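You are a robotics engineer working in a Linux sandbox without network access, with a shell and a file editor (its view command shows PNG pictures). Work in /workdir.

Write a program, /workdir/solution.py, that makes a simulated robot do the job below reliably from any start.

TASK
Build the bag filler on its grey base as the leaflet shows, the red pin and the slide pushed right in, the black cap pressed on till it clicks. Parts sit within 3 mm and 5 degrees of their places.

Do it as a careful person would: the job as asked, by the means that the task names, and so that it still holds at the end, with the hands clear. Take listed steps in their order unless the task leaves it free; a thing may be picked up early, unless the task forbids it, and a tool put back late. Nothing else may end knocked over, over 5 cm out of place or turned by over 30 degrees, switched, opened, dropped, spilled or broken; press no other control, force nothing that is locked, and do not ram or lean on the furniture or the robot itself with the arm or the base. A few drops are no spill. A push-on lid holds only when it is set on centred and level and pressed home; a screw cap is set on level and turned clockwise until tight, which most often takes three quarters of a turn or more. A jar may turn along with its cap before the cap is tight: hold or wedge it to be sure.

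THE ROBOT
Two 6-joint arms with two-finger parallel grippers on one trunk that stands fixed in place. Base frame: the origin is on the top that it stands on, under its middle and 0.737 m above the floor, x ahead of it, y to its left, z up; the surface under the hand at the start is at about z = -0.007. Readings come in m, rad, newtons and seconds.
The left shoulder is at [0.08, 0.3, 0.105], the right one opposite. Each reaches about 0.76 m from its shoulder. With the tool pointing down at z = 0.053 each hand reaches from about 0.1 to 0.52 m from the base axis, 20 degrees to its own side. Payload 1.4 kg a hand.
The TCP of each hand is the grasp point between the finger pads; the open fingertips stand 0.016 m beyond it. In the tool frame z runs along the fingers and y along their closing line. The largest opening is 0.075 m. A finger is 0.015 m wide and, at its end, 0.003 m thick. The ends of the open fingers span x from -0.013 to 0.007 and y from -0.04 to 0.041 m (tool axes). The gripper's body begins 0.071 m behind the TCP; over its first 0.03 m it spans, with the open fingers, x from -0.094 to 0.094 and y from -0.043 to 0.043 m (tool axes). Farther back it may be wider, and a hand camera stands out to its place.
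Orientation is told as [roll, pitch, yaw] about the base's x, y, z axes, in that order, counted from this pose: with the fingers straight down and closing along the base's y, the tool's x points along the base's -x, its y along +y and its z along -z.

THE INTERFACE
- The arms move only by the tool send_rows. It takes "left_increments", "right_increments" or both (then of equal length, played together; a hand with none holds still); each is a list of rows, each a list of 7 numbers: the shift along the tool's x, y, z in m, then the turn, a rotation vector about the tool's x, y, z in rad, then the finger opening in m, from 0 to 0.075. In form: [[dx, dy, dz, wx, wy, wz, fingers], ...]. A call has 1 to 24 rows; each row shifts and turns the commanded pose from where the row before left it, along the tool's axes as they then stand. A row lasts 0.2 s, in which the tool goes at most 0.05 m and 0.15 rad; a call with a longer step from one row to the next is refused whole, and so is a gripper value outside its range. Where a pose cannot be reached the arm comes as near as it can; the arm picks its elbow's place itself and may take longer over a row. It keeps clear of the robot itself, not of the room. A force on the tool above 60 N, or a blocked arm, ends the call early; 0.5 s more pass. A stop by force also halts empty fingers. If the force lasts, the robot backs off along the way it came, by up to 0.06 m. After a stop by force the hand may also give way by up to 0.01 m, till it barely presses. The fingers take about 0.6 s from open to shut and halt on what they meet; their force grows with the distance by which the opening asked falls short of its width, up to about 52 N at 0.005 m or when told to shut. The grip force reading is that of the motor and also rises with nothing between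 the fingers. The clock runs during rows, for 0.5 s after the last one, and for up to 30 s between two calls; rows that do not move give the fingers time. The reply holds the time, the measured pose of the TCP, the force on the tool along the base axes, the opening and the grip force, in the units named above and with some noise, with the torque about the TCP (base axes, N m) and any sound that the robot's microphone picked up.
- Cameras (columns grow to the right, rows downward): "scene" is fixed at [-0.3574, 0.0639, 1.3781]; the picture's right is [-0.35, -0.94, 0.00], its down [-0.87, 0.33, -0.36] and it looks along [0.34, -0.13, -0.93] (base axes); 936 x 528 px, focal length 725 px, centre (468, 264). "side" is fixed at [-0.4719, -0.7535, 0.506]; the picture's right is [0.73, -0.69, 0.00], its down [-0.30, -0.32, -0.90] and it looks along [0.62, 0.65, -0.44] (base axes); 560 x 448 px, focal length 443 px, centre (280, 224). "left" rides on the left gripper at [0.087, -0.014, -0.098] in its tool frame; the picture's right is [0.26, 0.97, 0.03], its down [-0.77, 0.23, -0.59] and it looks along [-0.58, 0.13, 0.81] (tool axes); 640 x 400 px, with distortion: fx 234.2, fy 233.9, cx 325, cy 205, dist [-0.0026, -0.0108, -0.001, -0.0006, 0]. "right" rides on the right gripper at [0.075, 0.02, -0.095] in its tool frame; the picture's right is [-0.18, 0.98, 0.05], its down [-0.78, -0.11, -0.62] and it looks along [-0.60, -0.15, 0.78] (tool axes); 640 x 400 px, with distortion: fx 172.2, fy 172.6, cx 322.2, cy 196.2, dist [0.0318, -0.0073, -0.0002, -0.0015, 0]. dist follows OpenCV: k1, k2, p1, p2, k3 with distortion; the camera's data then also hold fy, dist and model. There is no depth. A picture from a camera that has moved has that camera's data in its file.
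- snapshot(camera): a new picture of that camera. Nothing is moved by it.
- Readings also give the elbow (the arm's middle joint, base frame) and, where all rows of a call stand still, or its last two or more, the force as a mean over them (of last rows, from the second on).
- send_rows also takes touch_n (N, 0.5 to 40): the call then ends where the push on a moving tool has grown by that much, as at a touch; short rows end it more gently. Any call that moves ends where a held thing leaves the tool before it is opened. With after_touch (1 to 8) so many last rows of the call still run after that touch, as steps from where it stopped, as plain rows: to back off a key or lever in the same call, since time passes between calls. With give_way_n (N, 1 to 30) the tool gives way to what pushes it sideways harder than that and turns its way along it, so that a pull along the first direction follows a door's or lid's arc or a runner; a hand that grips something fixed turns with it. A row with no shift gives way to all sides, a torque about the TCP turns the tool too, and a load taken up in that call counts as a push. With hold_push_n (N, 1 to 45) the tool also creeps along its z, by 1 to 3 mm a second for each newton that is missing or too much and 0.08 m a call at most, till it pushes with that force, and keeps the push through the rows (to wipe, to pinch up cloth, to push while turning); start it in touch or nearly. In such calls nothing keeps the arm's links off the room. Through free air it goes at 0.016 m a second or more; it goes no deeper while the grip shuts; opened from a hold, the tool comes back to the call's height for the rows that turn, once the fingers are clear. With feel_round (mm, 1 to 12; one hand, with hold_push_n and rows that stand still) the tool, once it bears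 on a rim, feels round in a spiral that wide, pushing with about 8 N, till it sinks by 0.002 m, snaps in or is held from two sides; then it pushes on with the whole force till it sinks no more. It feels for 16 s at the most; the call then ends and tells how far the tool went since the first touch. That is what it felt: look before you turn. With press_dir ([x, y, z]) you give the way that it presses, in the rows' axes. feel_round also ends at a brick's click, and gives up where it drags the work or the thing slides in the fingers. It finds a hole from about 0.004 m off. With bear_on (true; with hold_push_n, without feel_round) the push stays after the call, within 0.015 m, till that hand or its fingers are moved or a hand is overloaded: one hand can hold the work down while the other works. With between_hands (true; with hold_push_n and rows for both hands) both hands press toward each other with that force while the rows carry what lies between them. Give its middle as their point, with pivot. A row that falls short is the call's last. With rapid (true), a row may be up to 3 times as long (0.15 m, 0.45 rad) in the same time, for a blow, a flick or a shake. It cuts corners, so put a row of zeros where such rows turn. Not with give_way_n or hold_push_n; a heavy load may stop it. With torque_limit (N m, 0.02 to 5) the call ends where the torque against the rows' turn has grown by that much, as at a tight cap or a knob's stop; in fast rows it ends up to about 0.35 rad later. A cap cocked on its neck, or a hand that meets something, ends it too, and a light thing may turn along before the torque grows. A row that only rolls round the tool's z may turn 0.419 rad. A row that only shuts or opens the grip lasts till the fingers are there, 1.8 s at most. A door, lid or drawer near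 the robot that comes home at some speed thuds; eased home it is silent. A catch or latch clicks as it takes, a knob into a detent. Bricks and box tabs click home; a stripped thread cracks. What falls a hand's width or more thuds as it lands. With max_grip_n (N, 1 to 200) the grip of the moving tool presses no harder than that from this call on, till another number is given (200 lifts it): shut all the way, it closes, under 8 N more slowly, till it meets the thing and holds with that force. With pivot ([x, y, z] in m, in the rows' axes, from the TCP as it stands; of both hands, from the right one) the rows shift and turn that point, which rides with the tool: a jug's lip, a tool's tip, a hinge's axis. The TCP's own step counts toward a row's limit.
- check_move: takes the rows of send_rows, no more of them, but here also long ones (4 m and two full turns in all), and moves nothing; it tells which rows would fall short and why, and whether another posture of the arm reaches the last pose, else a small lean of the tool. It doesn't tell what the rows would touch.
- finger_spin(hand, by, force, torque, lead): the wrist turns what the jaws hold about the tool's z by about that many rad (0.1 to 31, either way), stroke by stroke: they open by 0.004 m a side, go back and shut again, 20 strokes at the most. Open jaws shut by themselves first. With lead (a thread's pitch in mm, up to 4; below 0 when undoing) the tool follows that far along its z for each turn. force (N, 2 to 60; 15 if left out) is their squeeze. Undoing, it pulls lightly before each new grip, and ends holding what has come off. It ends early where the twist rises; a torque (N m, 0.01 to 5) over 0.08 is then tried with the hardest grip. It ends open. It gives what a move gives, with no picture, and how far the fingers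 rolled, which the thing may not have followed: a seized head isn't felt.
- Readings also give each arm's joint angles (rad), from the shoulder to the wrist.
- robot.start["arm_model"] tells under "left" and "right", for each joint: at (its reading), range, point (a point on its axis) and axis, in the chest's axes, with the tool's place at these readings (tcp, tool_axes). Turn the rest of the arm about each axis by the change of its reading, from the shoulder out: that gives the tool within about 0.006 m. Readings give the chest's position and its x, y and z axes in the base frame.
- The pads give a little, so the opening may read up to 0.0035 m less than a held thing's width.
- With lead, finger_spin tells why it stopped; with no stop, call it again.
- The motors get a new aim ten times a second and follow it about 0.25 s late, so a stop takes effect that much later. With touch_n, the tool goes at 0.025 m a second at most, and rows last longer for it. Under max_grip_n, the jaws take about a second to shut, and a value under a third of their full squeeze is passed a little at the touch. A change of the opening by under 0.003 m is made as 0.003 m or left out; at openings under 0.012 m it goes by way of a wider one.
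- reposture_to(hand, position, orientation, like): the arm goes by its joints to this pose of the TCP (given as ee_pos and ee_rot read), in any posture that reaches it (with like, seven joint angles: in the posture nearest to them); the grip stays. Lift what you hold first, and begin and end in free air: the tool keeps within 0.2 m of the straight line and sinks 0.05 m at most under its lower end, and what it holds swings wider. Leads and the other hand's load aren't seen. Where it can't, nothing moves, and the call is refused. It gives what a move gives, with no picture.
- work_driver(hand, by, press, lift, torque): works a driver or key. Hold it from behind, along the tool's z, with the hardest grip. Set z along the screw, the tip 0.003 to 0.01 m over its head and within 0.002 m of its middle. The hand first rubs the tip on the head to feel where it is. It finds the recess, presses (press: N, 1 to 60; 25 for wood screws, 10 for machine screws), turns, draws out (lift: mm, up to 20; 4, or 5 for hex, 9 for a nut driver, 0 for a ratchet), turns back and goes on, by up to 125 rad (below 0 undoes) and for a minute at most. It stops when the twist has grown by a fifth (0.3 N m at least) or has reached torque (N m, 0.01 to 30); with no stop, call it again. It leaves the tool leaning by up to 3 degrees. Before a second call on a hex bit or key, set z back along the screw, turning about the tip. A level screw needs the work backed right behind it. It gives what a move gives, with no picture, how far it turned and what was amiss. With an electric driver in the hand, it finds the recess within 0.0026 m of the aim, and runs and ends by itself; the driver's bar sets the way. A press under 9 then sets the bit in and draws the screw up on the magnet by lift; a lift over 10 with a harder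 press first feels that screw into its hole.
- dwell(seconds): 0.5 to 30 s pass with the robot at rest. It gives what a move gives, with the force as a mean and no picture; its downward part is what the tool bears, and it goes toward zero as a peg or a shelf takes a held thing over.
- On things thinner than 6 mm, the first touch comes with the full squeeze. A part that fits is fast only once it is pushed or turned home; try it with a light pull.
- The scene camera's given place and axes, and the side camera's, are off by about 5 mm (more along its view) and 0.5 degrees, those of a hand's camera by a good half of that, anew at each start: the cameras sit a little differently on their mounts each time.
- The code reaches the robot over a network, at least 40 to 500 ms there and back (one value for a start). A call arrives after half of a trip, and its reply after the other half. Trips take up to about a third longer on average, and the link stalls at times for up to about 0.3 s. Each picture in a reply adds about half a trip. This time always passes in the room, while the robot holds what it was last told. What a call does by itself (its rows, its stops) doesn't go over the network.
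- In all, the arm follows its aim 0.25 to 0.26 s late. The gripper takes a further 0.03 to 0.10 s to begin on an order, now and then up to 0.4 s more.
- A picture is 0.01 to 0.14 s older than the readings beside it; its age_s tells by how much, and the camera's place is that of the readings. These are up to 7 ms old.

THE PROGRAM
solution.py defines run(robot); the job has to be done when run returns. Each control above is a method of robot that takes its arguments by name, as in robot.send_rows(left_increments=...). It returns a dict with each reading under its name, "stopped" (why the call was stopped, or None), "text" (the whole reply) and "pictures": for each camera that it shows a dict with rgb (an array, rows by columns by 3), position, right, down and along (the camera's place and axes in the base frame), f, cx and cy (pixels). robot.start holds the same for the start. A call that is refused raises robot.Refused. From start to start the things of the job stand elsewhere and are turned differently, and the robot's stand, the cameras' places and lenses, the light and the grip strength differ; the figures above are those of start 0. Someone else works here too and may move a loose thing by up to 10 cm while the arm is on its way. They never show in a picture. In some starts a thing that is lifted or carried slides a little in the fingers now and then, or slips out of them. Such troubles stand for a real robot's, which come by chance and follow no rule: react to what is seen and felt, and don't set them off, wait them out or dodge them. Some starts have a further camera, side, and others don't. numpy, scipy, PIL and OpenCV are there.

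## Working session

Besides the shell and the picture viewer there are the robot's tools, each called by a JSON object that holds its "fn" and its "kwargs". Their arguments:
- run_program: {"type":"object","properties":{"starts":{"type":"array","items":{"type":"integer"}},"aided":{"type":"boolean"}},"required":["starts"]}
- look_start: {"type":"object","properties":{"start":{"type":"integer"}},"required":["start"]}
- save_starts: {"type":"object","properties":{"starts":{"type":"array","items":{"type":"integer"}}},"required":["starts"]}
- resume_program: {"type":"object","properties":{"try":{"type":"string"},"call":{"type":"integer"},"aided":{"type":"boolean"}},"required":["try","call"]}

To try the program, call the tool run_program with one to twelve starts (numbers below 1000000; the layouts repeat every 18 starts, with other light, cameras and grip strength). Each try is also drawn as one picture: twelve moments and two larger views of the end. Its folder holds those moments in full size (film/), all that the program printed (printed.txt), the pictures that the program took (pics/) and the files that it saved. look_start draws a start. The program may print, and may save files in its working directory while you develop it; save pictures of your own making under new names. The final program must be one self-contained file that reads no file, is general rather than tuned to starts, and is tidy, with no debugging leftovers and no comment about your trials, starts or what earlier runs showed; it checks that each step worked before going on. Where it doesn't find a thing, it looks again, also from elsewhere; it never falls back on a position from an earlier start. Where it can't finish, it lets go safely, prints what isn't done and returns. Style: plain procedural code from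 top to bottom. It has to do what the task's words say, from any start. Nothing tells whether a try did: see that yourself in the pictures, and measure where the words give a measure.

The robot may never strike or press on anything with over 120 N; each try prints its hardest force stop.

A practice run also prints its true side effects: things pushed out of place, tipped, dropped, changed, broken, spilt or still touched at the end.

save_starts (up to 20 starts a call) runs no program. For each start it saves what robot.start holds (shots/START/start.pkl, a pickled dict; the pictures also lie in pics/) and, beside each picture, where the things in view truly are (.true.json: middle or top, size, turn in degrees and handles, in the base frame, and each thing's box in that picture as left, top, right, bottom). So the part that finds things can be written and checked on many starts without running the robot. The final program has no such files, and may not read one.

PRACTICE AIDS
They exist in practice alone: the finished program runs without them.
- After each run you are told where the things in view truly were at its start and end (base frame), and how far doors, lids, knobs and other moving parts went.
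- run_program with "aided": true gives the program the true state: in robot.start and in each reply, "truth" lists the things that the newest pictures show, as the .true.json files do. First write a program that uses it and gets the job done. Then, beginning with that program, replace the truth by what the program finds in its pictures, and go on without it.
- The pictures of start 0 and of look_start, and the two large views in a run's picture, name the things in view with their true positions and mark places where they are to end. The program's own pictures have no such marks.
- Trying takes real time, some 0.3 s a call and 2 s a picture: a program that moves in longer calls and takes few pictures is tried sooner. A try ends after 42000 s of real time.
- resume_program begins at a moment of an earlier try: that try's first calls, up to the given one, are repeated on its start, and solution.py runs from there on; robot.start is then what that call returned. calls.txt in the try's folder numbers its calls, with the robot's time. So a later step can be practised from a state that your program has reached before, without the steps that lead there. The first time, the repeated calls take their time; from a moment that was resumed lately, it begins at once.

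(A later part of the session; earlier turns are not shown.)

```bash
cd /workdir; python3 -m pip list 2>/dev/null; python3 -c "
import cv2,scipy,numpy,PIL;print(cv2.__version__,scipy.__version__,numpy.__version__,PIL.__version__)
try:
    import matplotlib; print('mpl')
except Exception as e: print(e)
"
python3 -c "
import json,glob
for s in range(18):
    try: t=json.load(open(f'shots/{s}/pics/000_scene.true.json'))
    except: continue
    print('---',s, sorted(x.split('_')[-1] for x in glob.glob(f'shots/{s}/pics/*.png')))
    for th in t['things']: print('  %-20s'%th['name'],th['centre'],th['size'],th['yaw'],th['tilt'],th['foot_top_z'])
"
```

```text
4.12.0 1.16.1 2.3.5 12.3.0
No module named 'matplotlib'
--- 0 ['left.png', 'right.png', 'scene.png', 'side.png']
  filler base          [0.242, -0.124, 0.023] [0.17, 0.164, 0.06] 76.0 0 [-0.007, 0.053]
  spill dish           [0.046, -0.147, 0.003] [0.09, 0.056, 0.02] 15.0 0 [-0.007, 0.013]
  filler column        [0.049, 0.138, 0.077] [0.03, 0.03, 0.168] -128.0 0 [-0.007, 0.161]
  red locking pin      [0.223, 0.253, 0.017] [0.018, 0.018, 0.054] -96.0 90 [0.008, 0.026]
  filler head          [0.339, 0.193, 0.033] [0.123, 0.15, 0.064] 24.0 0 [0.001, 0.065]
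  bag spout            [-0.031, -0.45, 0.02] [0.054, 0.054, 0.054] -32.0 0 [-0.007, 0.047]
  portion slide        [0.215, -0.292, 0.014] [0.058, 0.126, 0.042] -145.0 0 [-0.007, 0.035]
  slide cover          [0.392, -0.024, 0.004] [0.072, 0.06, 0.022] 1.0 0 [-0.007, 0.015]
  cracker hopper       [0.276, -0.45, 0.035] [0.096, 0.096, 0.084] -26.0 0 [-0.007, 0.077]
  hopper lid           [0.335, -0.289, 0.007] [0.098, 0.098, 0.028] -90.0 0 [-0.007, 0.021]
  column cap           [0.194, 0.131, 0.008] [0.028, 0.028, 0.014] 12.0 0 [0.001, 0.015]
  filler parts board   [0.313, 0.173, 0.008] [0.22, 0.28, 0.03] -96.0 0 [-0.007, 0.023]
  filler leaflet       [0.541, -0.133, 0.126] [0.42, 0.193, 0.265] -95.0 0 [-0.007, 0.258]
  insulating bar       [0.206, -0.556, -0.001] [0.2, 0.014, 0.012] -3.0 0 [-0.007, 0.005]
  black arm grip       [0.372, -0.63, 0.001] [0.07, 0.038, 0.017] -97.0 0 [-0.007, 0.01]
  jaw cover            [0.187, -0.627, -0.002] [0.208, 0.021, 0.011] -6.0 0 [-0.007, 0.004]
--- 1 ['left.png', 'right.png', 'scene.png', 'side.png']
  filler base          [0.248, 0.185, 0.021] [0.17, 0.164, 0.06] -81.0 0 [-0.009, 0.051]
  spill dish           [0.39, 0.224, 0.001] [0.09, 0.056, 0.02] -98.0 0 [-0.009, 0.011]
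  filler column        [0.325, 0.657, 0.075] [0.03, 0.03, 0.168] -163.0 0 [-0.009, 0.159]
  red locking pin      [0.153, 0.521, 0.015] [0.018, 0.018, 0.054] -85.0 90 [0.006, 0.024]
  filler head          [0.255, 0.429, 0.031] [0.123, 0.15, 0.064] -120.0 0 [-0.001, 0.063]
  bag spout            [0.041, 0.107, 0.018] [0.054, 0.054, 0.054] 58.0 0 [-0.009, 0.045]
  portion slide        [0.275, -0.023, 0.012] [0.058, 0.126, 0.042] 12.0 0 [-0.009, 0.033]
  slide cover          [0.381, -0.039, 0.002] [0.072, 0.06, 0.022] 176.0 0 [-0.009, 0.013]
  cracker hopper       [0.531, -0.109, 0.033] [0.096, 0.096, 0.084] 123.0 0 [-0.009, 0.075]
  hopper lid           [0.417, 0.073, 0.005] [0.098, 0.098, 0.028] -93.0 0 [-0.009, 0.019]
  column cap           [0.137, 0.401, 0.006] [0.028, 0.028, 0.014] 10.0 0 [-0.001, 0.013]
  jaw cover            [0.36, -0.311, -0.004] [0.208, 0.021, 0.011] 10.0 0 [-0.009, 0.002]
  brass terminal nut   [0.371, -0.362, -0.002] [0.02, 0.02, 0.013] -82.0 0 [-0.009, 0.004]
  insulating bar       [0.389, -0.219, -0.003] [0.2, 0.014, 0.012] 11.0 0 [-0.009, 0.003]
  filler leaflet       [0.567, 0.268, 0.124] [0.42, 0.193, 0.265] -80.0 0 [-0.009, 0.256]
  black arm grip       [0.561, -0.245, 0.0] [0.07, 0.038, 0.017] -81.0 0 [-0.009, 0.008]
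--- 2 ['left.png', 'right.png', 'scene.png', 'side.png']
  filler base          [0.338, 0.083, 0.026] [0.17, 0.164, 0.06] -102.0 0 [-0.004, 0.056]
  spill dish           [0.314, -0.229, 0.006] [0.09, 0.056, 0.02] 61.0 0 [-0.004, 0.016]
  filler column        [0.5, 0.419, 0.088] [0.03, 0.03, 0.168] 123.0 0 [0.004, 0.172]
  red locking pin      [0.373, 0.423, 0.02] [0.018, 0.018, 0.054] -102.0 90 [0.011, 0.029]
  filler head          [0.38, 0.28, 0.03] [0.123, 0.15, 0.064] 171.0 20 [-0.025, 0.086]
  bag spout            [0.168, -0.041, 0.023] [0.054, 0.054, 0.054] -120.0 0 [-0.004, 0.05]
  portion slide        [0.159, -0.163, 0.017] [0.058, 0.126, 0.042] -170.0 0 [-0.004, 0.038]
  slide cover          [0.459, -0.024, 0.007] [0.072, 0.06, 0.022] -105.0 0 [-0.004, 0.018]
  cracker hopper       [0.461, -0.285, 0.038] [0.096, 0.096, 0.084] -136.0 0 [-0.004, 0.08]
  hopper lid           [0.352, -0.077, 0.01] [0.098, 0.098, 0.028] -124.0 0 [-0.004, 0.024]
  column cap           [0.201, 0.366, 0.003] [0.028, 0.028, 0.014] 27.0 0 [-0.004, 0.01]
  filler parts board   [0.455, 0.334, 0.011] [0.22, 0.28, 0.03] -102.0 0 [-0.004, 0.026]
  insulating bar       [0.234, -0.374, 0.002] [0.2, 0.014, 0.012] -20.0 0 [-0.004, 0.008]
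  black arm grip       [0.446, -0.493, 0.004] [0.07, 0.038, 0.017] -60.0 0 [-0.004, 0.013]
  jaw cover            [0.221, -0.436, 0.001] [0.208, 0.021, 0.011] -24.0 0 [-0.004, 0.007]
  brass terminal nut   [0.173, -0.485, 0.002] [0.02, 0.02, 0.013] -66.0 0 [-0.004, 0.009]
--- 3 ['left.png', 'right.png', 'scene.png', 'side.png']
  filler base          [0.336, 0.051, 0.026] [0.17, 0.164, 0.06] -99.0 0 [-0.004, 0.056]
  spill dish           [0.475, 0.08, 0.006] [0.09, 0.056, 0.02] 85.0 0 [-0.004, 0.016]
  filler column        [0.385, 0.192, 0.08] [0.03, 0.03, 0.168] -10.0 0 [-0.004, 0.164]
  red locking pin      [0.343, 0.396, 0.02] [0.018, 0.018, 0.054] -99.0 90 [0.011, 0.029]
  filler head          [0.404, 0.304, 0.036] [0.123, 0.15, 0.064] -107.0 0 [0.004, 0.068]
  bag spout            [0.215, -0.066, 0.023] [0.054, 0.054, 0.054] -173.0 0 [-0.004, 0.05]
  portion slide        [0.31, -0.226, 0.017] [0.058, 0.126, 0.042] 154.0 0 [-0.004, 0.038]
  slide cover          [0.109, 0.057, 0.007] [0.072, 0.06, 0.022] -90.0 0 [-0.004, 0.018]
  cracker hopper       [0.543, -0.255, 0.038] [0.096, 0.096, 0.084] 113.0 0 [-0.004, 0.08]
  hopper lid           [0.452, -0.117, 0.01] [0.098, 0.098, 0.028] -101.0 0 [-0.004, 0.024]
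  column cap           [0.261, 0.393, 0.003] [0.028, 0.028, 0.014] -97.0 0 [-0.004, 0.01]
  filler parts board   [0.43, 0.312, 0.011] [0.22, 0.28, 0.03] -99.0 0 [-0.004, 0.026]
  insulating bar       [0.288, -0.4, 0.002] [0.2, 0.014, 0.012] 5.0 0 [-0.004, 0.008]
  black arm grip       [0.443, -0.461, 0.004] [0.07, 0.038, 0.017] -127.0 0 [-0.004, 0.013]
  jaw cover            [0.192, -0.468, 0.001] [0.208, 0.021, 0.011] -21.0 0 [-0.004, 0.007]
  brass terminal nut   [0.243, -0.569, 0.002] [0.02, 0.02, 0.013] -61.0 0 [-0.004, 0.009]
--- 4 ['left.png', 'right.png', 'scene.png', 'side.png']
  filler base          [0.343, 0.332, 0.023] [0.17, 0.164, 0.06] -95.0 0 [-0.007, 0.053]
  spill dish           [0.158, 0.262, 0.003] [0.09, 0.056, 0.02] -97.0 0 [-0.007, 0.013]
  filler column        [0.338, 0.743, 0.077] [0.03, 0.03, 0.168] -55.0 0 [-0.007, 0.161]
  red locking pin      [0.286, 0.655, 0.017] [0.018, 0.018, 0.054] -91.0 90 [0.008, 0.026]
  filler head          [0.427, 0.531, 0.033] [0.123, 0.15, 0.064] 44.0 0 [0.001, 0.065]
  bag spout            [0.176, 0.396, 0.02] [0.054, 0.054, 0.054] -47.0 0 [-0.007, 0.047]
  portion slide        [0.309, 0.11, 0.014] [0.058, 0.126, 0.042] 142.0 0 [-0.007, 0.035]
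  slide cover          [0.488, 0.355, 0.004] [0.072, 0.06, 0.022] 81.0 0 [-0.007, 0.015]
  cracker hopper       [0.488, 0.011, 0.035] [0.096, 0.096, 0.084] -134.0 0 [-0.007, 0.077]
  hopper lid           [0.454, 0.126, 0.007] [0.098, 0.098, 0.028] 113.0 0 [-0.007, 0.021]
  column cap           [0.083, 0.604, 0.0] [0.028, 0.028, 0.014] -71.0 0 [-0.007, 0.007]
  brass terminal nut   [0.335, -0.242, -0.001] [0.02, 0.02, 0.013] -136.0 0 [-0.007, 0.006]
  heating element      [0.426, -0.397, 0.015] [0.248, 0.014, 0.009] -74.0 0 [0.011, 0.02]
  element board        [0.426, -0.397, 0.005] [0.27, 0.04, 0.024] -74.0 0 [-0.007, 0.017]
  jaw cover            [0.365, -0.172, -0.002] [0.208, 0.021, 0.011] -8.0 0 [-0.007, 0.004]
  brass terminal nut   [0.241, -0.298, -0.001] [0.02, 0.02, 0.013] -81.0 0 [-0.007, 0.006]
--- 5 ['left.png', 'right.png', 'scene.png', 'side.png']
  filler base          [0.258, -0.026, 0.024] [0.17, 0.164, 0.06] 82.0 0 [-0.006, 0.054]
  spill dish           [0.408, -0.134, 0.004] [0.09, 0.056, 0.02] -85.0 0 [-0.006, 0.014]
  filler column        [0.564, 0.217, 0.078] [0.03, 0.03, 0.168] 73.0 0 [-0.006, 0.162]
  red locking pin      [0.282, 0.289, 0.018] [0.018, 0.018, 0.054] -96.0 90 [0.009, 0.027]
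  filler head          [0.365, 0.205, 0.034] [0.123, 0.15, 0.064] -105.0 0 [0.002, 0.066]
  bag spout            [0.056, -0.105, 0.021] [0.054, 0.054, 0.054] 149.0 0 [-0.006, 0.048]
  portion slide        [0.216, -0.406, 0.015] [0.058, 0.126, 0.042] -178.0 0 [-0.006, 0.036]
  slide cover          [0.214, -0.194, 0.005] [0.072, 0.06, 0.022] 38.0 0 [-0.006, 0.016]
  cracker hopper       [0.429, -0.407, 0.036] [0.096, 0.096, 0.084] -154.0 0 [-0.006, 0.078]
  hopper lid           [0.385, -0.265, 0.008] [0.098, 0.098, 0.028] 29.0 0 [-0.006, 0.022]
  column cap           [0.115, 0.15, 0.001] [0.028, 0.028, 0.014] -169.0 0 [-0.006, 0.008]
  filler parts board   [0.373, 0.21, 0.009] [0.22, 0.28, 0.03] -96.0 0 [-0.006, 0.024]
  insulating bar       [0.25, -0.508, 0.0] [0.2, 0.014, 0.012] -7.0 0 [-0.006, 0.006]
  black arm grip       [0.47, -0.55, 0.002] [0.07, 0.038, 0.017] -101.0 0 [-0.006, 0.011]
  filler leaflet       [0.611, -0.075, 0.126] [0.42, 0.193, 0.265] -96.0 0 [-0.006, 0.259]
  jaw cover            [0.213, -0.553, -0.001] [0.208, 0.021, 0.011] -9.0 0 [-0.006, 0.004]
--- 7 ['left.png', 'right.png', 'scene.png', 'side.png']
  filler base          [0.29, 0.255, 0.029] [0.17, 0.164, 0.06] -93.0 0 [-0.001, 0.059]
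  spill dish           [0.453, 0.231, 0.009] [0.09, 0.056, 0.02] -81.0 0 [-0.001, 0.019]
  filler column        [0.415, 0.33, 0.083] [0.03, 0.03, 0.168] 42.0 0 [-0.001, 0.167]
  red locking pin      [0.19, 0.657, 0.023] [0.018, 0.018, 0.054] -101.0 90 [0.013, 0.032]
  filler head          [0.365, 0.607, 0.038] [0.123, 0.15, 0.064] -8.0 3 [0.002, 0.074]
  bag spout            [0.161, 0.183, 0.026] [0.054, 0.054, 0.054] 15.0 0 [-0.001, 0.053]
  portion slide        [0.183, -0.08, 0.02] [0.058, 0.126, 0.042] -148.0 0 [-0.001, 0.041]
  slide cover          [0.12, 0.059, 0.01] [0.072, 0.06, 0.022] -25.0 0 [-0.001, 0.021]
  cracker hopper       [0.347, -0.118, 0.041] [0.096, 0.096, 0.084] -96.0 0 [-0.001, 0.083]
  hopper lid           [0.338, 0.086, 0.013] [0.098, 0.098, 0.028] -31.0 0 [-0.001, 0.027]
  column cap           [0.155, 0.494, 0.014] [0.028, 0.028, 0.014] -1.0 0 [0.007, 0.021]
  black arm grip       [0.448, -0.224, 0.007] [0.07, 0.038, 0.017] -63.0 0 [-0.001, 0.016]
  brass terminal nut   [0.295, -0.327, 0.005] [0.02, 0.02, 0.013] -96.0 0 [-0.001, 0.012]
  jaw cover            [0.262, -0.267, 0.004] [0.208, 0.021, 0.011] -6.0 0 [-0.001, 0.01]
  insulating bar       [0.275, -0.207, 0.005] [0.2, 0.014, 0.012] -14.0 0 [-0.001, 0.011]
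  heating element      [0.353, -0.472, 0.021] [0.248, 0.014, 0.009] -113.0 0 [0.017, 0.026]
--- 8 ['left.png', 'right.png', 'scene.png', 'side.png']
  filler base          [0.274, -0.122, 0.02] [0.17, 0.164, 0.06] -107.0 0 [-0.01, 0.05]
  spill dish           [0.423, -0.228, 0.0] [0.09, 0.056, 0.02] -105.0 0 [-0.01, 0.01]
  filler column        [0.45, -0.041, 0.074] [0.03, 0.03, 0.168] 58.0 0 [-0.01, 0.158]
  red locking pin      [0.318, 0.24, 0.014] [0.018, 0.018, 0.054] -110.0 90 [0.005, 0.023]
  filler head          [0.35, 0.144, 0.03] [0.123, 0.15, 0.064] -120.0 0 [-0.002, 0.062]
  bag spout            [0.083, -0.097, 0.017] [0.054, 0.054, 0.054] 107.0 0 [-0.01, 0.044]
  portion slide        [0.123, -0.485, 0.011] [0.058, 0.126, 0.042] -126.0 0 [-0.01, 0.032]
  slide cover          [0.192, -0.343, 0.001] [0.072, 0.06, 0.022] -151.0 0 [-0.01, 0.012]
  cracker hopper       [0.336, -0.52, 0.032] [0.096, 0.096, 0.084] 55.0 0 [-0.01, 0.074]
  hopper lid           [0.378, -0.378, 0.004] [0.098, 0.098, 0.028] 156.0 0 [-0.01, 0.018]
  column cap           [0.149, 0.153, -0.003] [0.028, 0.028, 0.014] -60.0 0 [-0.01, 0.004]
  filler parts board   [0.388, 0.141, 0.005] [0.22, 0.28, 0.03] -110.0 0 [-0.01, 0.02]
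  filler leaflet       [0.601, -0.193, 0.123] [0.42, 0.193, 0.265] -98.0 0 [-0.01, 0.256]
  insulating bar       [0.208, -0.6, -0.004] [0.2, 0.014, 0.012] -9.0 0 [-0.01, 0.002]
  black arm grip       [0.415, -0.687, -0.001] [0.07, 0.038, 0.017] -53.0 0 [-0.01, 0.007]
  jaw cover            [0.171, -0.664, -0.004] [0.208, 0.021, 0.011] 0.0 0 [-0.01, 0.001]
--- 9 ['left.png', 'right.png', 'scene.png', 'side.png']
  filler base          [0.245, 0.31, 0.023] [0.17, 0.164, 0.06] -91.0 0 [-0.007, 0.053]
  spill dish           [0.191, 0.123, 0.003] [0.09, 0.056, 0.02] -74.0 0 [-0.007, 0.013]
  filler column        [0.312, 0.617, 0.085] [0.03, 0.03, 0.168] -105.0 0 [0.001, 0.169]
  red locking pin      [0.166, 0.627, 0.017] [0.018, 0.018, 0.054] -95.0 90 [0.008, 0.026]
  filler head          [0.289, 0.447, 0.033] [0.123, 0.15, 0.064] 72.0 0 [0.0, 0.065]
  bag spout            [0.075, 0.124, 0.02] [0.054, 0.054, 0.054] 120.0 0 [-0.007, 0.047]
  portion slide        [0.174, 0.016, 0.014] [0.058, 0.126, 0.042] -90.0 0 [-0.007, 0.035]
  slide cover          [0.381, 0.373, 0.004] [0.072, 0.06, 0.022] -179.0 0 [-0.007, 0.015]
  cracker hopper       [0.405, -0.044, 0.035] [0.096, 0.096, 0.084] -154.0 0 [-0.007, 0.077]
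  hopper lid           [0.372, 0.16, 0.007] [0.098, 0.098, 0.028] 68.0 0 [-0.007, 0.021]
  column cap           [0.068, 0.511, 0.0] [0.028, 0.028, 0.014] -91.0 0 [-0.007, 0.007]
  black arm grip       [0.402, -0.205, 0.001] [0.07, 0.038, 0.017] -91.0 0 [-0.007, 0.01]
  filler leaflet       [0.537, 0.387, 0.125] [0.42, 0.193, 0.265] -88.0 0 [-0.007, 0.258]
  heating element      [0.387, -0.423, 0.015] [0.248, 0.014, 0.009] -98.0 0 [0.011, 0.02]
  element board        [0.387, -0.423, 0.005] [0.27, 0.04, 0.024] -98.0 0 [-0.007, 0.017]
  brass terminal nut   [0.268, -0.265, -0.001] [0.02, 0.02, 0.013] -134.0 0 [-0.007, 0.006]
--- 10 ['left.png', 'right.png', 'scene.png', 'side.png']
  filler base          [0.32, 0.288, 0.026] [0.17, 0.164, 0.06] -96.0 0 [-0.004, 0.056]
  spill dish           [0.456, 0.297, 0.006] [0.09, 0.056, 0.02] -88.0 0 [-0.004, 0.016]
  filler column        [0.49, 0.605, 0.088] [0.03, 0.03, 0.168] 106.0 0 [0.004, 0.172]
  red locking pin      [0.287, 0.628, 0.02] [0.018, 0.018, 0.054] -106.0 90 [0.011, 0.029]
  filler head          [0.386, 0.476, 0.036] [0.123, 0.15, 0.064] 71.0 0 [0.004, 0.068]
  bag spout            [0.133, 0.199, 0.023] [0.054, 0.054, 0.054] 104.0 0 [-0.004, 0.05]
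  portion slide        [0.134, 0.062, 0.017] [0.058, 0.126, 0.042] 9.0 0 [-0.004, 0.038]
  slide cover          [0.327, 0.028, 0.007] [0.072, 0.06, 0.022] 51.0 0 [-0.004, 0.018]
  cracker hopper       [0.43, -0.094, 0.038] [0.096, 0.096, 0.084] -71.0 0 [-0.004, 0.08]
  hopper lid           [0.443, 0.06, 0.01] [0.098, 0.098, 0.028] -174.0 0 [-0.004, 0.024]
  column cap           [0.136, 0.474, 0.003] [0.028, 0.028, 0.014] 160.0 0 [-0.004, 0.01]
  black arm grip       [0.502, -0.252, 0.004] [0.07, 0.038, 0.017] -65.0 0 [-0.004, 0.013]
  brass terminal nut   [0.265, -0.303, 0.002] [0.02, 0.02, 0.013] -104.0 0 [-0.004, 0.009]
  heating element      [0.375, -0.442, 0.018] [0.248, 0.014, 0.009] -99.0 0 [0.014, 0.023]
  jaw cover            [0.267, -0.254, 0.001] [0.208, 0.021, 0.011] -1.0 0 [-0.004, 0.006]
  element board        [0.375, -0.442, 0.008] [0.27, 0.04, 0.024] -99.0 0 [-0.004, 0.02]
--- 11 ['left.png', 'right.png', 'scene.png', 'side.png']
  filler base          [0.291, -0.073, 0.022] [0.17, 0.164, 0.06] 86.0 0 [-0.008, 0.052]
  spill dish           [0.445, -0.011, 0.002] [0.09, 0.056, 0.02] -96.0 0 [-0.008, 0.012]
  filler column        [0.11, 0.182, 0.012] [0.03, 0.03, 0.168] 99.0 84 [-0.014, 0.037]
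  red locking pin      [0.236, 0.289, 0.016] [0.018, 0.018, 0.054] -91.0 90 [0.007, 0.025]
  filler head          [0.484, 0.419, 0.021] [0.123, 0.15, 0.064] -110.0 15 [-0.029, 0.07]
  bag spout            [0.433, -0.311, 0.019] [0.054, 0.054, 0.054] -109.0 0 [-0.008, 0.046]
  portion slide        [0.258, -0.374, 0.013] [0.058, 0.126, 0.042] -98.0 0 [-0.008, 0.034]
  slide cover          [0.155, -0.203, 0.003] [0.072, 0.06, 0.022] -107.0 0 [-0.008, 0.014]
  cracker hopper       [0.575, -0.302, 0.034] [0.096, 0.096, 0.084] -92.0 0 [-0.008, 0.076]
  hopper lid           [0.44, -0.194, 0.006] [0.098, 0.098, 0.028] -75.0 0 [-0.008, 0.02]
  column cap           [0.069, 0.166, -0.001] [0.028, 0.028, 0.014] -155.0 0 [-0.008, 0.006]
  filler parts board   [0.334, 0.218, 0.007] [0.22, 0.28, 0.03] -91.0 0 [-0.008, 0.022]
  insulating bar       [0.329, -0.51, -0.002] [0.2, 0.014, 0.012] 2.0 0 [-0.008, 0.004]
  black arm grip       [0.539, -0.552, 0.001] [0.07, 0.038, 0.017] -126.0 0 [-0.008, 0.009]
  jaw cover            [0.351, -0.592, -0.003] [0.208, 0.021, 0.011] 13.0 0 [-0.008, 0.003]
  filler leaflet       [0.615, 0.023, 0.125] [0.42, 0.193, 0.265] -90.0 0 [-0.008, 0.257]
--- 12 ['left.png', 'right.png', 'scene.png', 'side.png']
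  filler base          [0.31, 0.108, 0.024] [0.17, 0.164, 0.06] -83.0 0 [-0.006, 0.054]
  spill dish           [0.126, -0.007, 0.004] [0.09, 0.056, 0.02] -95.0 0 [-0.006, 0.014]
  filler column        [0.436, 0.44, 0.086] [0.03, 0.03, 0.168] 95.0 0 [0.002, 0.17]
  red locking pin      [0.268, 0.435, 0.018] [0.018, 0.018, 0.054] -91.0 90 [0.009, 0.027]
  filler head          [0.325, 0.379, 0.034] [0.123, 0.15, 0.064] -108.0 0 [0.002, 0.066]
  bag spout            [0.321, -0.107, 0.021] [0.054, 0.054, 0.054] 75.0 0 [-0.006, 0.048]
  portion slide        [0.14, -0.167, 0.015] [0.058, 0.126, 0.042] -126.0 0 [-0.006, 0.036]
  slide cover          [0.456, 0.108, 0.005] [0.072, 0.06, 0.022] 2.0 0 [-0.006, 0.016]
  cracker hopper       [0.529, -0.219, 0.036] [0.096, 0.096, 0.084] 81.0 0 [-0.006, 0.078]
  hopper lid           [0.452, -0.089, 0.008] [0.098, 0.098, 0.028] -100.0 0 [-0.006, 0.022]
  column cap           [0.176, 0.187, 0.001] [0.028, 0.028, 0.014] 59.0 0 [-0.006, 0.008]
  filler parts board   [0.366, 0.364, 0.009] [0.22, 0.28, 0.03] -91.0 0 [-0.006, 0.024]
  insulating bar       [0.297, -0.36, 0.0] [0.2, 0.014, 0.012] -5.0 0 [-0.006, 0.006]
  black arm grip       [0.435, -0.467, 0.002] [0.07, 0.038, 0.017] -36.0 0 [-0.006, 0.011]
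  jaw cover            [0.255, -0.43, -0.001] [0.208, 0.021, 0.011] -15.0 0 [-0.006, 0.005]
  brass terminal nut   [0.302, -0.501, 0.0] [0.02, 0.02, 0.013] -116.0 0 [-0.006, 0.007]
--- 13 ['left.png', 'right.png', 'scene.png', 'side.png']
  filler base          [0.335, 0.063, 0.027] [0.17, 0.164, 0.06] -99.0 0 [-0.003, 0.057]
  spill dish           [0.175, 0.0, 0.007] [0.09, 0.056, 0.02] -167.0 0 [-0.003, 0.017]
  filler column        [0.521, 0.19, 0.089] [0.03, 0.03, 0.168] 78.0 0 [0.005, 0.173]
  red locking pin      [0.316, 0.369, 0.021] [0.018, 0.018, 0.054] -96.0 90 [0.012, 0.03]
  filler head          [0.458, 0.502, 0.026] [0.123, 0.15, 0.064] -158.0 15 [-0.024, 0.076]
  bag spout            [0.111, 0.087, 0.024] [0.054, 0.054, 0.054] 155.0 0 [-0.003, 0.051]
  portion slide        [0.228, -0.16, 0.018] [0.058, 0.126, 0.042] -170.0 0 [-0.003, 0.039]
  slide cover          [0.47, 0.022, 0.008] [0.072, 0.06, 0.022] 65.0 0 [-0.003, 0.019]
  cracker hopper       [0.387, -0.236, 0.039] [0.096, 0.096, 0.084] 92.0 0 [-0.003, 0.081]
  hopper lid           [0.373, -0.097, 0.011] [0.098, 0.098, 0.028] -100.0 0 [-0.003, 0.025]
  column cap           [0.196, 0.222, 0.004] [0.028, 0.028, 0.014] -77.0 0 [-0.003, 0.011]
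  filler parts board   [0.407, 0.289, 0.012] [0.22, 0.28, 0.03] -96.0 0 [-0.003, 0.027]
  insulating bar       [0.277, -0.377, 0.003] [0.2, 0.014, 0.012] -6.0 0 [-0.003, 0.009]
  black arm grip       [0.436, -0.506, 0.006] [0.07, 0.038, 0.017] -115.0 0 [-0.003, 0.014]
  jaw cover            [0.252, -0.456, 0.003] [0.208, 0.021, 0.011] -9.0 0 [-0.003, 0.008]
  brass terminal nut   [0.191, -0.544, 0.004] [0.02, 0.02, 0.013] -57.0 0 [-0.003, 0.01]
--- 14 ['left.png', 'right.png', 'scene.png', 'side.png']
  filler base          [0.319, 0.174, 0.024] [0.17, 0.164, 0.06] -99.0 0 [-0.006, 0.054]
  spill dish           [0.232, -0.017, 0.004] [0.09, 0.056, 0.02] -124.0 0 [-0.006, 0.014]
  filler column        [0.457, 0.6, 0.078] [0.03, 0.03, 0.168] 94.0 0 [-0.006, 0.162]
  red locking pin      [0.278, 0.478, 0.018] [0.018, 0.018, 0.054] -94.0 90 [0.009, 0.027]
  filler head          [0.435, 0.421, 0.034] [0.123, 0.15, 0.064] 46.0 0 [0.002, 0.066]
  bag spout            [0.151, 0.05, 0.021] [0.054, 0.054, 0.054] 90.0 0 [-0.006, 0.048]
  portion slide        [0.159, -0.189, 0.015] [0.058, 0.126, 0.042] 82.0 0 [-0.006, 0.036]
  slide cover          [0.465, 0.177, 0.005] [0.072, 0.06, 0.022] -98.0 0 [-0.006, 0.016]
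  cracker hopper       [0.415, -0.219, 0.036] [0.096, 0.096, 0.084] -62.0 0 [-0.006, 0.078]
  hopper lid           [0.366, -0.077, 0.008] [0.098, 0.098, 0.028] -100.0 0 [-0.006, 0.022]
  column cap           [0.171, 0.423, 0.001] [0.028, 0.028, 0.014] -8.0 0 [-0.006, 0.008]
  insulating bar       [0.256, -0.329, 0.0] [0.2, 0.014, 0.012] -8.0 0 [-0.006, 0.006]
  black arm grip       [0.455, -0.434, 0.003] [0.07, 0.038, 0.017] -112.0 0 [-0.006, 0.011]
  brass terminal nut   [0.265, -0.473, 0.001] [0.02, 0.02, 0.013] -73.0 0 [-0.006, 0.007]
  jaw cover            [0.21, -0.413, 0.0] [0.208, 0.021, 0.011] 17.0 0 [-0.006, 0.005]
  filler parts board   [0.372, 0.401, 0.009] [0.22, 0.28, 0.03] -94.0 0 [-0.006, 0.024]
--- 15 ['left.png', 'right.png', 'scene.png', 'side.png']
  filler base          [0.304, 0.033, 0.025] [0.17, 0.164, 0.06] -173.0 0 [-0.005, 0.055]
  spill dish           [0.46, 0.066, 0.005] [0.09, 0.056, 0.02] -84.0 0 [-0.005, 0.015]
  filler column        [0.558, 0.34, 0.079] [0.03, 0.03, 0.168] -141.0 0 [-0.005, 0.163]
  red locking pin      [0.165, 0.334, 0.019] [0.018, 0.018, 0.054] -74.0 90 [0.01, 0.028]
  filler head          [0.271, 0.296, 0.035] [0.123, 0.15, 0.064] -88.0 0 [0.003, 0.067]
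  bag spout            [0.34, -0.089, 0.022] [0.054, 0.054, 0.054] 28.0 0 [-0.005, 0.049]
  portion slide        [0.332, -0.286, 0.016] [0.058, 0.126, 0.042] -173.0 0 [-0.005, 0.037]
  slide cover          [0.157, -0.129, 0.006] [0.072, 0.06, 0.022] -168.0 0 [-0.005, 0.017]
  cracker hopper       [0.585, -0.199, 0.037] [0.096, 0.096, 0.084] -168.0 0 [-0.005, 0.079]
  hopper lid           [0.467, -0.097, 0.009] [0.098, 0.098, 0.028] -77.0 0 [-0.005, 0.023]
  column cap           [0.089, 0.14, 0.002] [0.028, 0.028, 0.014] -2.0 0 [-0.005, 0.009]
  insulating bar       [0.373, -0.394, 0.001] [0.2, 0.014, 0.012] 41.0 0 [-0.005, 0.007]
  filler parts board   [0.279, 0.293, 0.01] [0.22, 0.28, 0.03] -74.0 0 [-0.005, 0.025]
  black arm grip       [0.556, -0.372, 0.004] [0.07, 0.038, 0.017] -40.0 0 [-0.005, 0.012]
  jaw cover            [0.411, -0.479, 0.0] [0.208, 0.021, 0.011] 12.0 0 [-0.005, 0.006]
  brass terminal nut   [0.453, -0.547, 0.002] [0.02, 0.02, 0.013] -119.0 0 [-0.005, 0.008]
--- 16 ['left.png', 'right.png', 'scene.png', 'side.png']
  filler base          [0.328, 0.112, 0.026] [0.17, 0.164, 0.06] -100.0 0 [-0.004, 0.056]
  spill dish           [0.161, 0.004, 0.006] [0.09, 0.056, 0.02] 35.0 0 [-0.004, 0.016]
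  filler column        [0.384, 0.537, 0.08] [0.03, 0.03, 0.168] -139.0 0 [-0.004, 0.164]
  red locking pin      [0.316, 0.431, 0.02] [0.018, 0.018, 0.054] -94.0 90 [0.011, 0.029]
  filler head          [0.393, 0.345, 0.036] [0.123, 0.15, 0.064] -100.0 0 [0.004, 0.068]
  bag spout            [0.28, -0.079, 0.023] [0.054, 0.054, 0.054] 8.0 0 [-0.004, 0.05]
  portion slide        [0.283, -0.199, 0.017] [0.058, 0.126, 0.042] 3.0 0 [-0.004, 0.038]
  slide cover          [0.471, 0.05, 0.007] [0.072, 0.06, 0.022] -38.0 0 [-0.004, 0.018]
  cracker hopper       [0.499, -0.245, 0.038] [0.096, 0.096, 0.084] -24.0 0 [-0.004, 0.08]
  hopper lid           [0.439, -0.105, 0.01] [0.098, 0.098, 0.028] -87.0 0 [-0.004, 0.024]
  column cap           [0.17, 0.247, 0.003] [0.028, 0.028, 0.014] -33.0 0 [-0.004, 0.01]
  filler parts board   [0.41, 0.354, 0.011] [0.22, 0.28, 0.03] -94.0 0 [-0.004, 0.026]
  black arm grip       [0.429, -0.39, 0.005] [0.07, 0.038, 0.017] -112.0 0 [-0.004, 0.013]
  insulating bar       [0.279, -0.32, 0.002] [0.2, 0.014, 0.012] -36.0 0 [-0.004, 0.008]
  jaw cover            [0.286, -0.422, 0.002] [0.208, 0.021, 0.011] -15.0 0 [-0.004, 0.007]
  brass terminal nut   [0.301, -0.516, 0.003] [0.02, 0.02, 0.013] -58.0 0 [-0.004, 0.009]
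--- 17 ['left.png', 'right.png', 'scene.png', 'side.png']
  filler base          [0.32, 0.232, 0.024] [0.17, 0.164, 0.06] -85.0 0 [-0.006, 0.054]
  spill dish           [0.13, 0.15, 0.004] [0.09, 0.056, 0.02] 82.0 0 [-0.006, 0.014]
  filler column        [0.365, 0.39, 0.086] [0.03, 0.03, 0.168] -146.0 0 [0.002, 0.17]
  red locking pin      [0.256, 0.557, 0.018] [0.018, 0.018, 0.054] -88.0 90 [0.009, 0.027]
  filler head          [0.415, 0.596, 0.032] [0.123, 0.15, 0.064] 102.0 18 [-0.027, 0.091]
  bag spout            [0.358, -0.031, 0.021] [0.054, 0.054, 0.054] 23.0 0 [-0.006, 0.048]
  portion slide        [0.127, -0.011, 0.015] [0.058, 0.126, 0.042] 140.0 0 [-0.006, 0.036]
  slide cover          [0.464, 0.232, 0.005] [0.072, 0.06, 0.022] 15.0 0 [-0.006, 0.016]
  cracker hopper       [0.545, -0.065, 0.036] [0.096, 0.096, 0.084] 164.0 0 [-0.006, 0.078]
  hopper lid           [0.455, 0.096, 0.008] [0.098, 0.098, 0.028] -106.0 0 [-0.006, 0.022]
  column cap           [0.145, 0.41, 0.001] [0.028, 0.028, 0.014] 69.0 0 [-0.006, 0.008]
  jaw cover            [0.341, -0.3, -0.001] [0.208, 0.021, 0.011] 1.0 0 [-0.006, 0.005]
  insulating bar       [0.343, -0.214, 0.0] [0.2, 0.014, 0.012] -7.0 0 [-0.006, 0.006]
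  black arm grip       [0.511, -0.254, 0.002] [0.07, 0.038, 0.017] -63.0 0 [-0.006, 0.011]
  brass terminal nut   [0.33, -0.407, 0.0] [0.02, 0.02, 0.013] -78.0 0 [-0.006, 0.007]
  brass terminal nut   [0.234, -0.379, 0.0] [0.02, 0.02, 0.013] -123.0 0 [-0.006, 0.007]
```

```bash
cd /workdir; mkdir -p v; python3 -c "
import cv2,numpy as np
ims=[]
for s in [0,1,2,3,4,5]:
    ims.append(cv2.imread(f'shots/{s}/pics/000_scene.png'))
cv2.imwrite('v/a.png',np.vstack([np.hstack(ims[i:i+2]) for i in (0,2,4)]))
"
```

```text
(no output)
```

View /workdir/v/a.png

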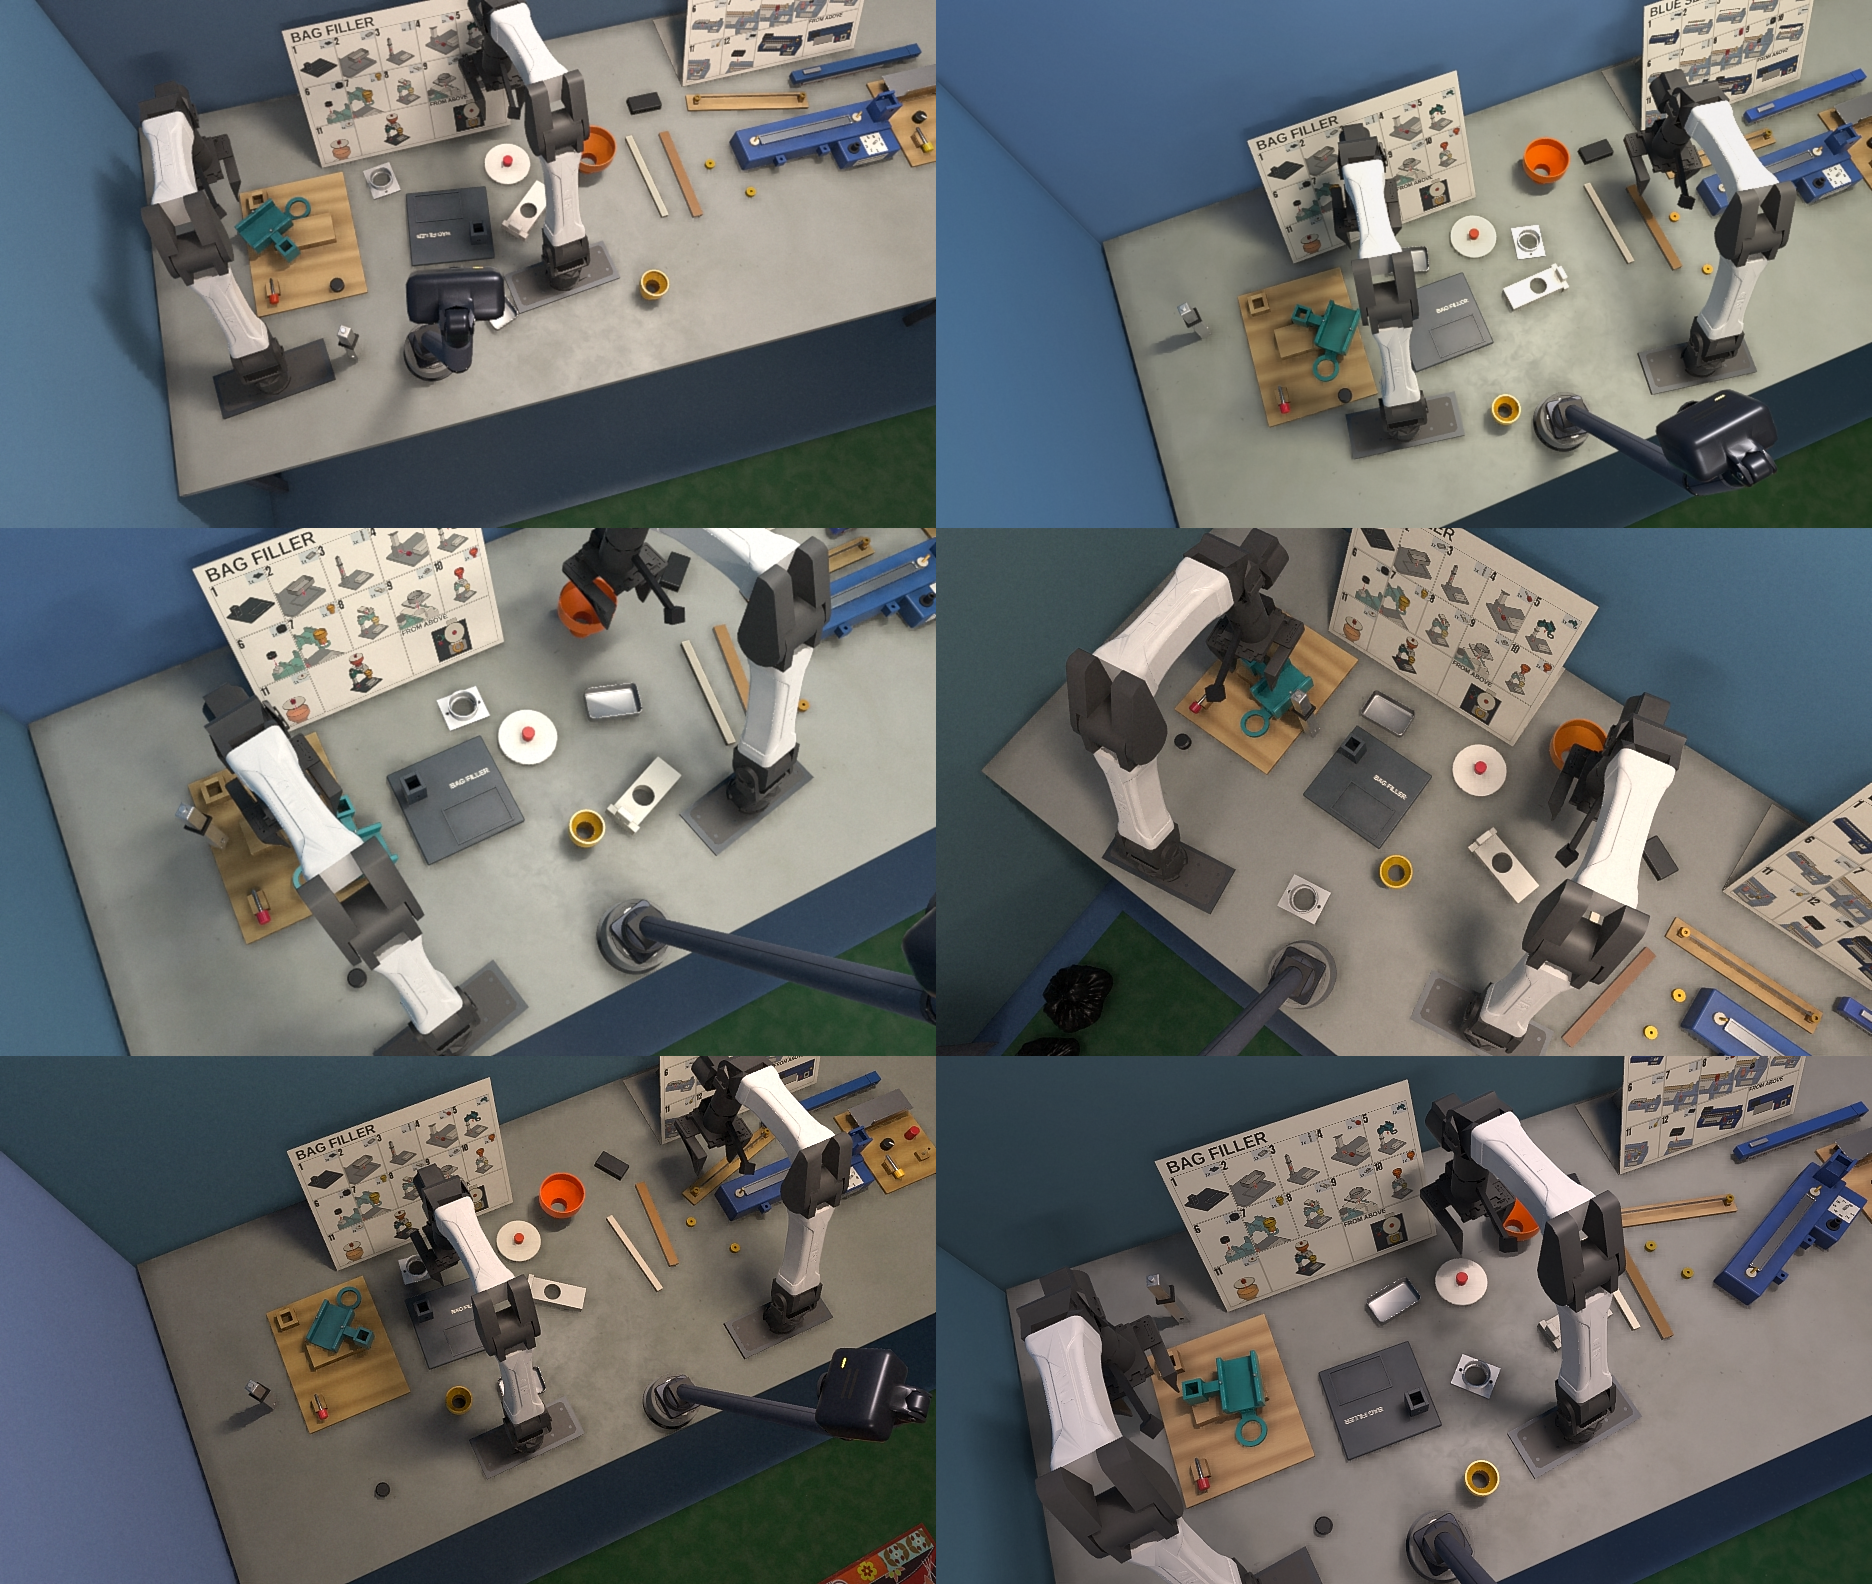

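```bash
cd /workdir; python3 -c "
import pickle,numpy as np
from scipy.spatial.transform import Rotation as Rot
np.set_printoptions(precision=3,suppress=True,linewidth=200)
for s in range(18):
    try: d=pickle.load(open(f'shots/{s}/start.pkl','rb'))
    except: continue
    o=[]
    for h in ('left','right'):
        p=d['pictures'][h]
        R=Rot.from_euler('xyz',d[h+'_ee_rot']).as_matrix()@np.diag([-1,1,-1])
        o.append('%s f%.0f %s %s %s'%(h[0],p['f'],p['rgb'].shape[:2],R.T@(p['position']-d[h+'_ee_pos']),R.T@p['along']))
    p=d['pictures']['scene']
    print(s,*o,'sc',p['f'],p['position'],p['rgb'].shape[:2],d['left_ee_pos'])
"
```

```text
0 l f234 (400, 640) [ 0.088 -0.016 -0.098] [-0.577  0.129  0.807] r f172 (400, 640) [ 0.074  0.021 -0.095] [-0.601 -0.148  0.785] sc 725.3 [-0.357  0.064  1.378] (528, 936) [0.3951, 0.2959, 0.1142]
1 l f278 (400, 640) [ 0.078 -0.022 -0.097] [-0.643  0.162  0.748] r f243 (400, 640) [ 0.082  0.021 -0.095] [-0.692 -0.151  0.706] sc 725.3 [-0.155  0.349  1.418] (528, 936) [0.3969, 0.2959, 0.1243]
2 l f267 (400, 640) [ 0.081 -0.021 -0.094] [-0.64   0.115  0.76 ] r f165 (400, 640) [ 0.084  0.013 -0.099] [-0.678 -0.159  0.718] sc 725.3 [0.04  0.302 1.094] (528, 936) [0.3968, 0.2957, 0.1198]
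3 l f212 (400, 640) [ 0.079 -0.014 -0.094] [-0.682  0.105  0.724] r f248 (400, 640) [ 0.078  0.022 -0.1  ] [-0.603 -0.068  0.795] sc 598.2 [ 0.098 -0.129  1.032] (528, 936) [0.396, 0.2957, 0.1152]
4 l f244 (400, 640) [ 0.088 -0.016 -0.098] [-0.63   0.122  0.767] r f191 (400, 640) [ 0.086  0.011 -0.097] [-0.614 -0.079  0.785] sc 725.3 [-0.093  0.508  1.464] (528, 936) [0.3968, 0.2955, 0.1146]
5 l f235 (400, 640) [ 0.077 -0.021 -0.098] [-0.657  0.188  0.73 ] r f189 (400, 640) [ 0.077  0.019 -0.097] [-0.589 -0.073  0.805] sc 612.8 [-0.01   0.078  1.033] (528, 936) [0.3965, 0.2957, 0.115]
7 l f195 (400, 640) [ 0.078 -0.017 -0.094] [-0.611  0.11   0.784] r f194 (400, 640) [ 0.079  0.021 -0.095] [-0.587 -0.129  0.799] sc 725.3 [-0.19   0.536  1.411] (528, 936) [0.3873, 0.2205, 0.1252]
8 l f160 (400, 640) [ 0.08  -0.014 -0.094] [-0.7    0.144  0.7  ] r f269 (400, 640) [ 0.082  0.013 -0.099] [-0.602 -0.118  0.79 ] sc 456.9 [0.229 0.054 1.124] (528, 936) [0.3961, 0.2961, 0.1152]
9 l f213 (400, 640) [ 0.077 -0.013 -0.095] [-0.607  0.19   0.771] r f198 (400, 640) [ 0.081  0.019 -0.095] [-0.613 -0.196  0.765] sc 725.3 [-0.283  0.107  1.402] (528, 936) [0.3971, 0.2961, 0.115]
10 l f193 (400, 640) [ 0.087 -0.015 -0.098] [-0.629  0.096  0.772] r f184 (400, 640) [ 0.083  0.022 -0.099] [-0.59  -0.166  0.791] sc 725.3 [-0.17   0.485  1.435] (528, 936) [0.1882, 0.6279, 0.1155]
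11 l f164 (400, 640) [ 0.086 -0.023 -0.098] [-0.652  0.11   0.751] r f194 (400, 640) [ 0.076  0.015 -0.095] [-0.572 -0.186  0.799] sc 467.0 [0.05  0.111 1.137] (528, 936) [0.3962, 0.2957, 0.1292]
12 l f162 (400, 640) [ 0.078 -0.016 -0.095] [-0.663  0.18   0.727] r f193 (400, 640) [ 0.083  0.021 -0.097] [-0.634 -0.173  0.754] sc 685.2 [0.114 0.319 1.461] (528, 936) [0.3968, 0.2962, 0.1158]
13 l f193 (400, 640) [ 0.081 -0.013 -0.099] [-0.645  0.2    0.737] r f209 (400, 640) [ 0.079  0.013 -0.095] [-0.613 -0.157  0.775] sc 725.3 [0.4   0.136 1.487] (528, 936) [0.3976, 0.2959, 0.1144]
14 l f188 (400, 640) [ 0.078 -0.014 -0.094] [-0.684  0.081  0.725] r f174 (400, 640) [ 0.082  0.014 -0.1  ] [-0.624 -0.145  0.768] sc 524.9 [-0.065  0.05   1.109] (528, 936) [0.1887, 0.6279, 0.1137]
15 l f208 (400, 640) [ 0.08  -0.022 -0.096] [-0.684  0.131  0.717] r f170 (400, 640) [ 0.078  0.017 -0.097] [-0.695 -0.14   0.705] sc 466.9 [ 0.082 -0.095  1.026] (528, 936) [0.3973, 0.2955, 0.124]
16 l f213 (400, 640) [ 0.079 -0.023 -0.098] [-0.616  0.164  0.771] r f194 (400, 640) [ 0.083  0.021 -0.098] [-0.667 -0.156  0.729] sc 510.0 [0.015 0.336 1.058] (528, 936) [0.3972, 0.296, 0.1152]
17 l f217 (400, 640) [ 0.087 -0.014 -0.098] [-0.658  0.204  0.725] r f191 (400, 640) [ 0.084  0.012 -0.096] [-0.631 -0.165  0.758] sc 725.3 [0.079 0.165 1.128] (528, 936) [0.1893, 0.6258, 0.1216]
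```

```bash
cd /workdir; mkdir -p dev
cat > dev/base0.py <<'E'
import numpy as np, pickle, cv2
from scipy.spatial.transform import Rotation as Rot
np.set_printoptions(precision=4,suppress=True,linewidth=200)
R0=np.diag([-1.,1,-1])
def rot(rpy): return Rot.from_euler('xyz',rpy).as_matrix()@R0
def pose(r,h): return np.array(r[h+'_ee_pos']),rot(r[h+'_ee_rot'])
def rows_to(p,R,p1,R1,g,step=0.04,turn=0.14):
    w=Rot.from_matrix(R.T@R1).as_rotvec()
    n=max(1,int(np.ceil(max(np.linalg.norm(p1-p)/step,np.linalg.norm(w)/turn))))
    out=[]
    for i in range(n):
        Ri=R@Rot.from_rotvec(w*i/n).as_matrix()
        out.append([*map(float,Ri.T@(p1-p)/n),*map(float,w/n),g])
    return out
def go(robot,r,h,p1,R1,g,**kw):
    p,R=pose(r,h)
    rows=rows_to(p,R,np.array(p1),R1,g)
    for i in range(0,len(rows),24):
        r=robot.send_rows(**{h+'_increments':rows[i:i+24]},**kw)
    return r
E
cat dev/base0.py > solution.py; cat >> solution.py <<'E'
def run(robot):
    r=robot.start
    h='left'
    print(pose(r,h)[0])
    for k in range(3):
        r=robot.send_rows(left_increments=[[0,0,0,0,0,0,0.075]]*2)
        print(r['clock'],pose(r,h)[0],r[h+'_ee_rot'],list(r['pictures']))
    print(r['text'])
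    r=go(robot,r,h,[0.36,0.27,0.2],rot([0,0,0]),0.075)
    print(r['text'])
    yaw=np.radians(10)
    c=np.array([0.567,0.268,0]); ex=np.array([np.cos(yaw),np.sin(yaw),0]); ey=np.array([-np.sin(yaw),np.cos(yaw),0])
    up=ex*np.sin(np.radians(27))+np.array([0,0,np.cos(np.radians(27))])
    n=np.cross(up,ey); n=n if n[0]<0 else -n
    o=c-ex*0.0965+np.array([0,0,-0.009])
    pics=[]
    for v,us in ((0.30,(0.16,0.08,0,-0.08,-0.16)),(0.21,(-0.16,-0.08,0,0.08,0.16)),(0.13,(0.16,0.08,0,-0.08,-0.16))):
        for u in us:
            p=o+up*v+ey*u+n*0.045
            R=rot([0,-np.radians(50),yaw])
            r=go(robot,r,h,p,R,0.075)
            s=robot.snapshot(camera='left')
            print(u,v,r['clock'],r['stopped'],pose(r,h)[0]-p,np.degrees(r[h+'_ee_rot']),r[h+'_wrist_force'])
            pics.append(s['pictures']['left'])
    print(s['text'])
    pickle.dump(pics,open('leaf.pkl','wb'))
E
```

```text
(no output)
```

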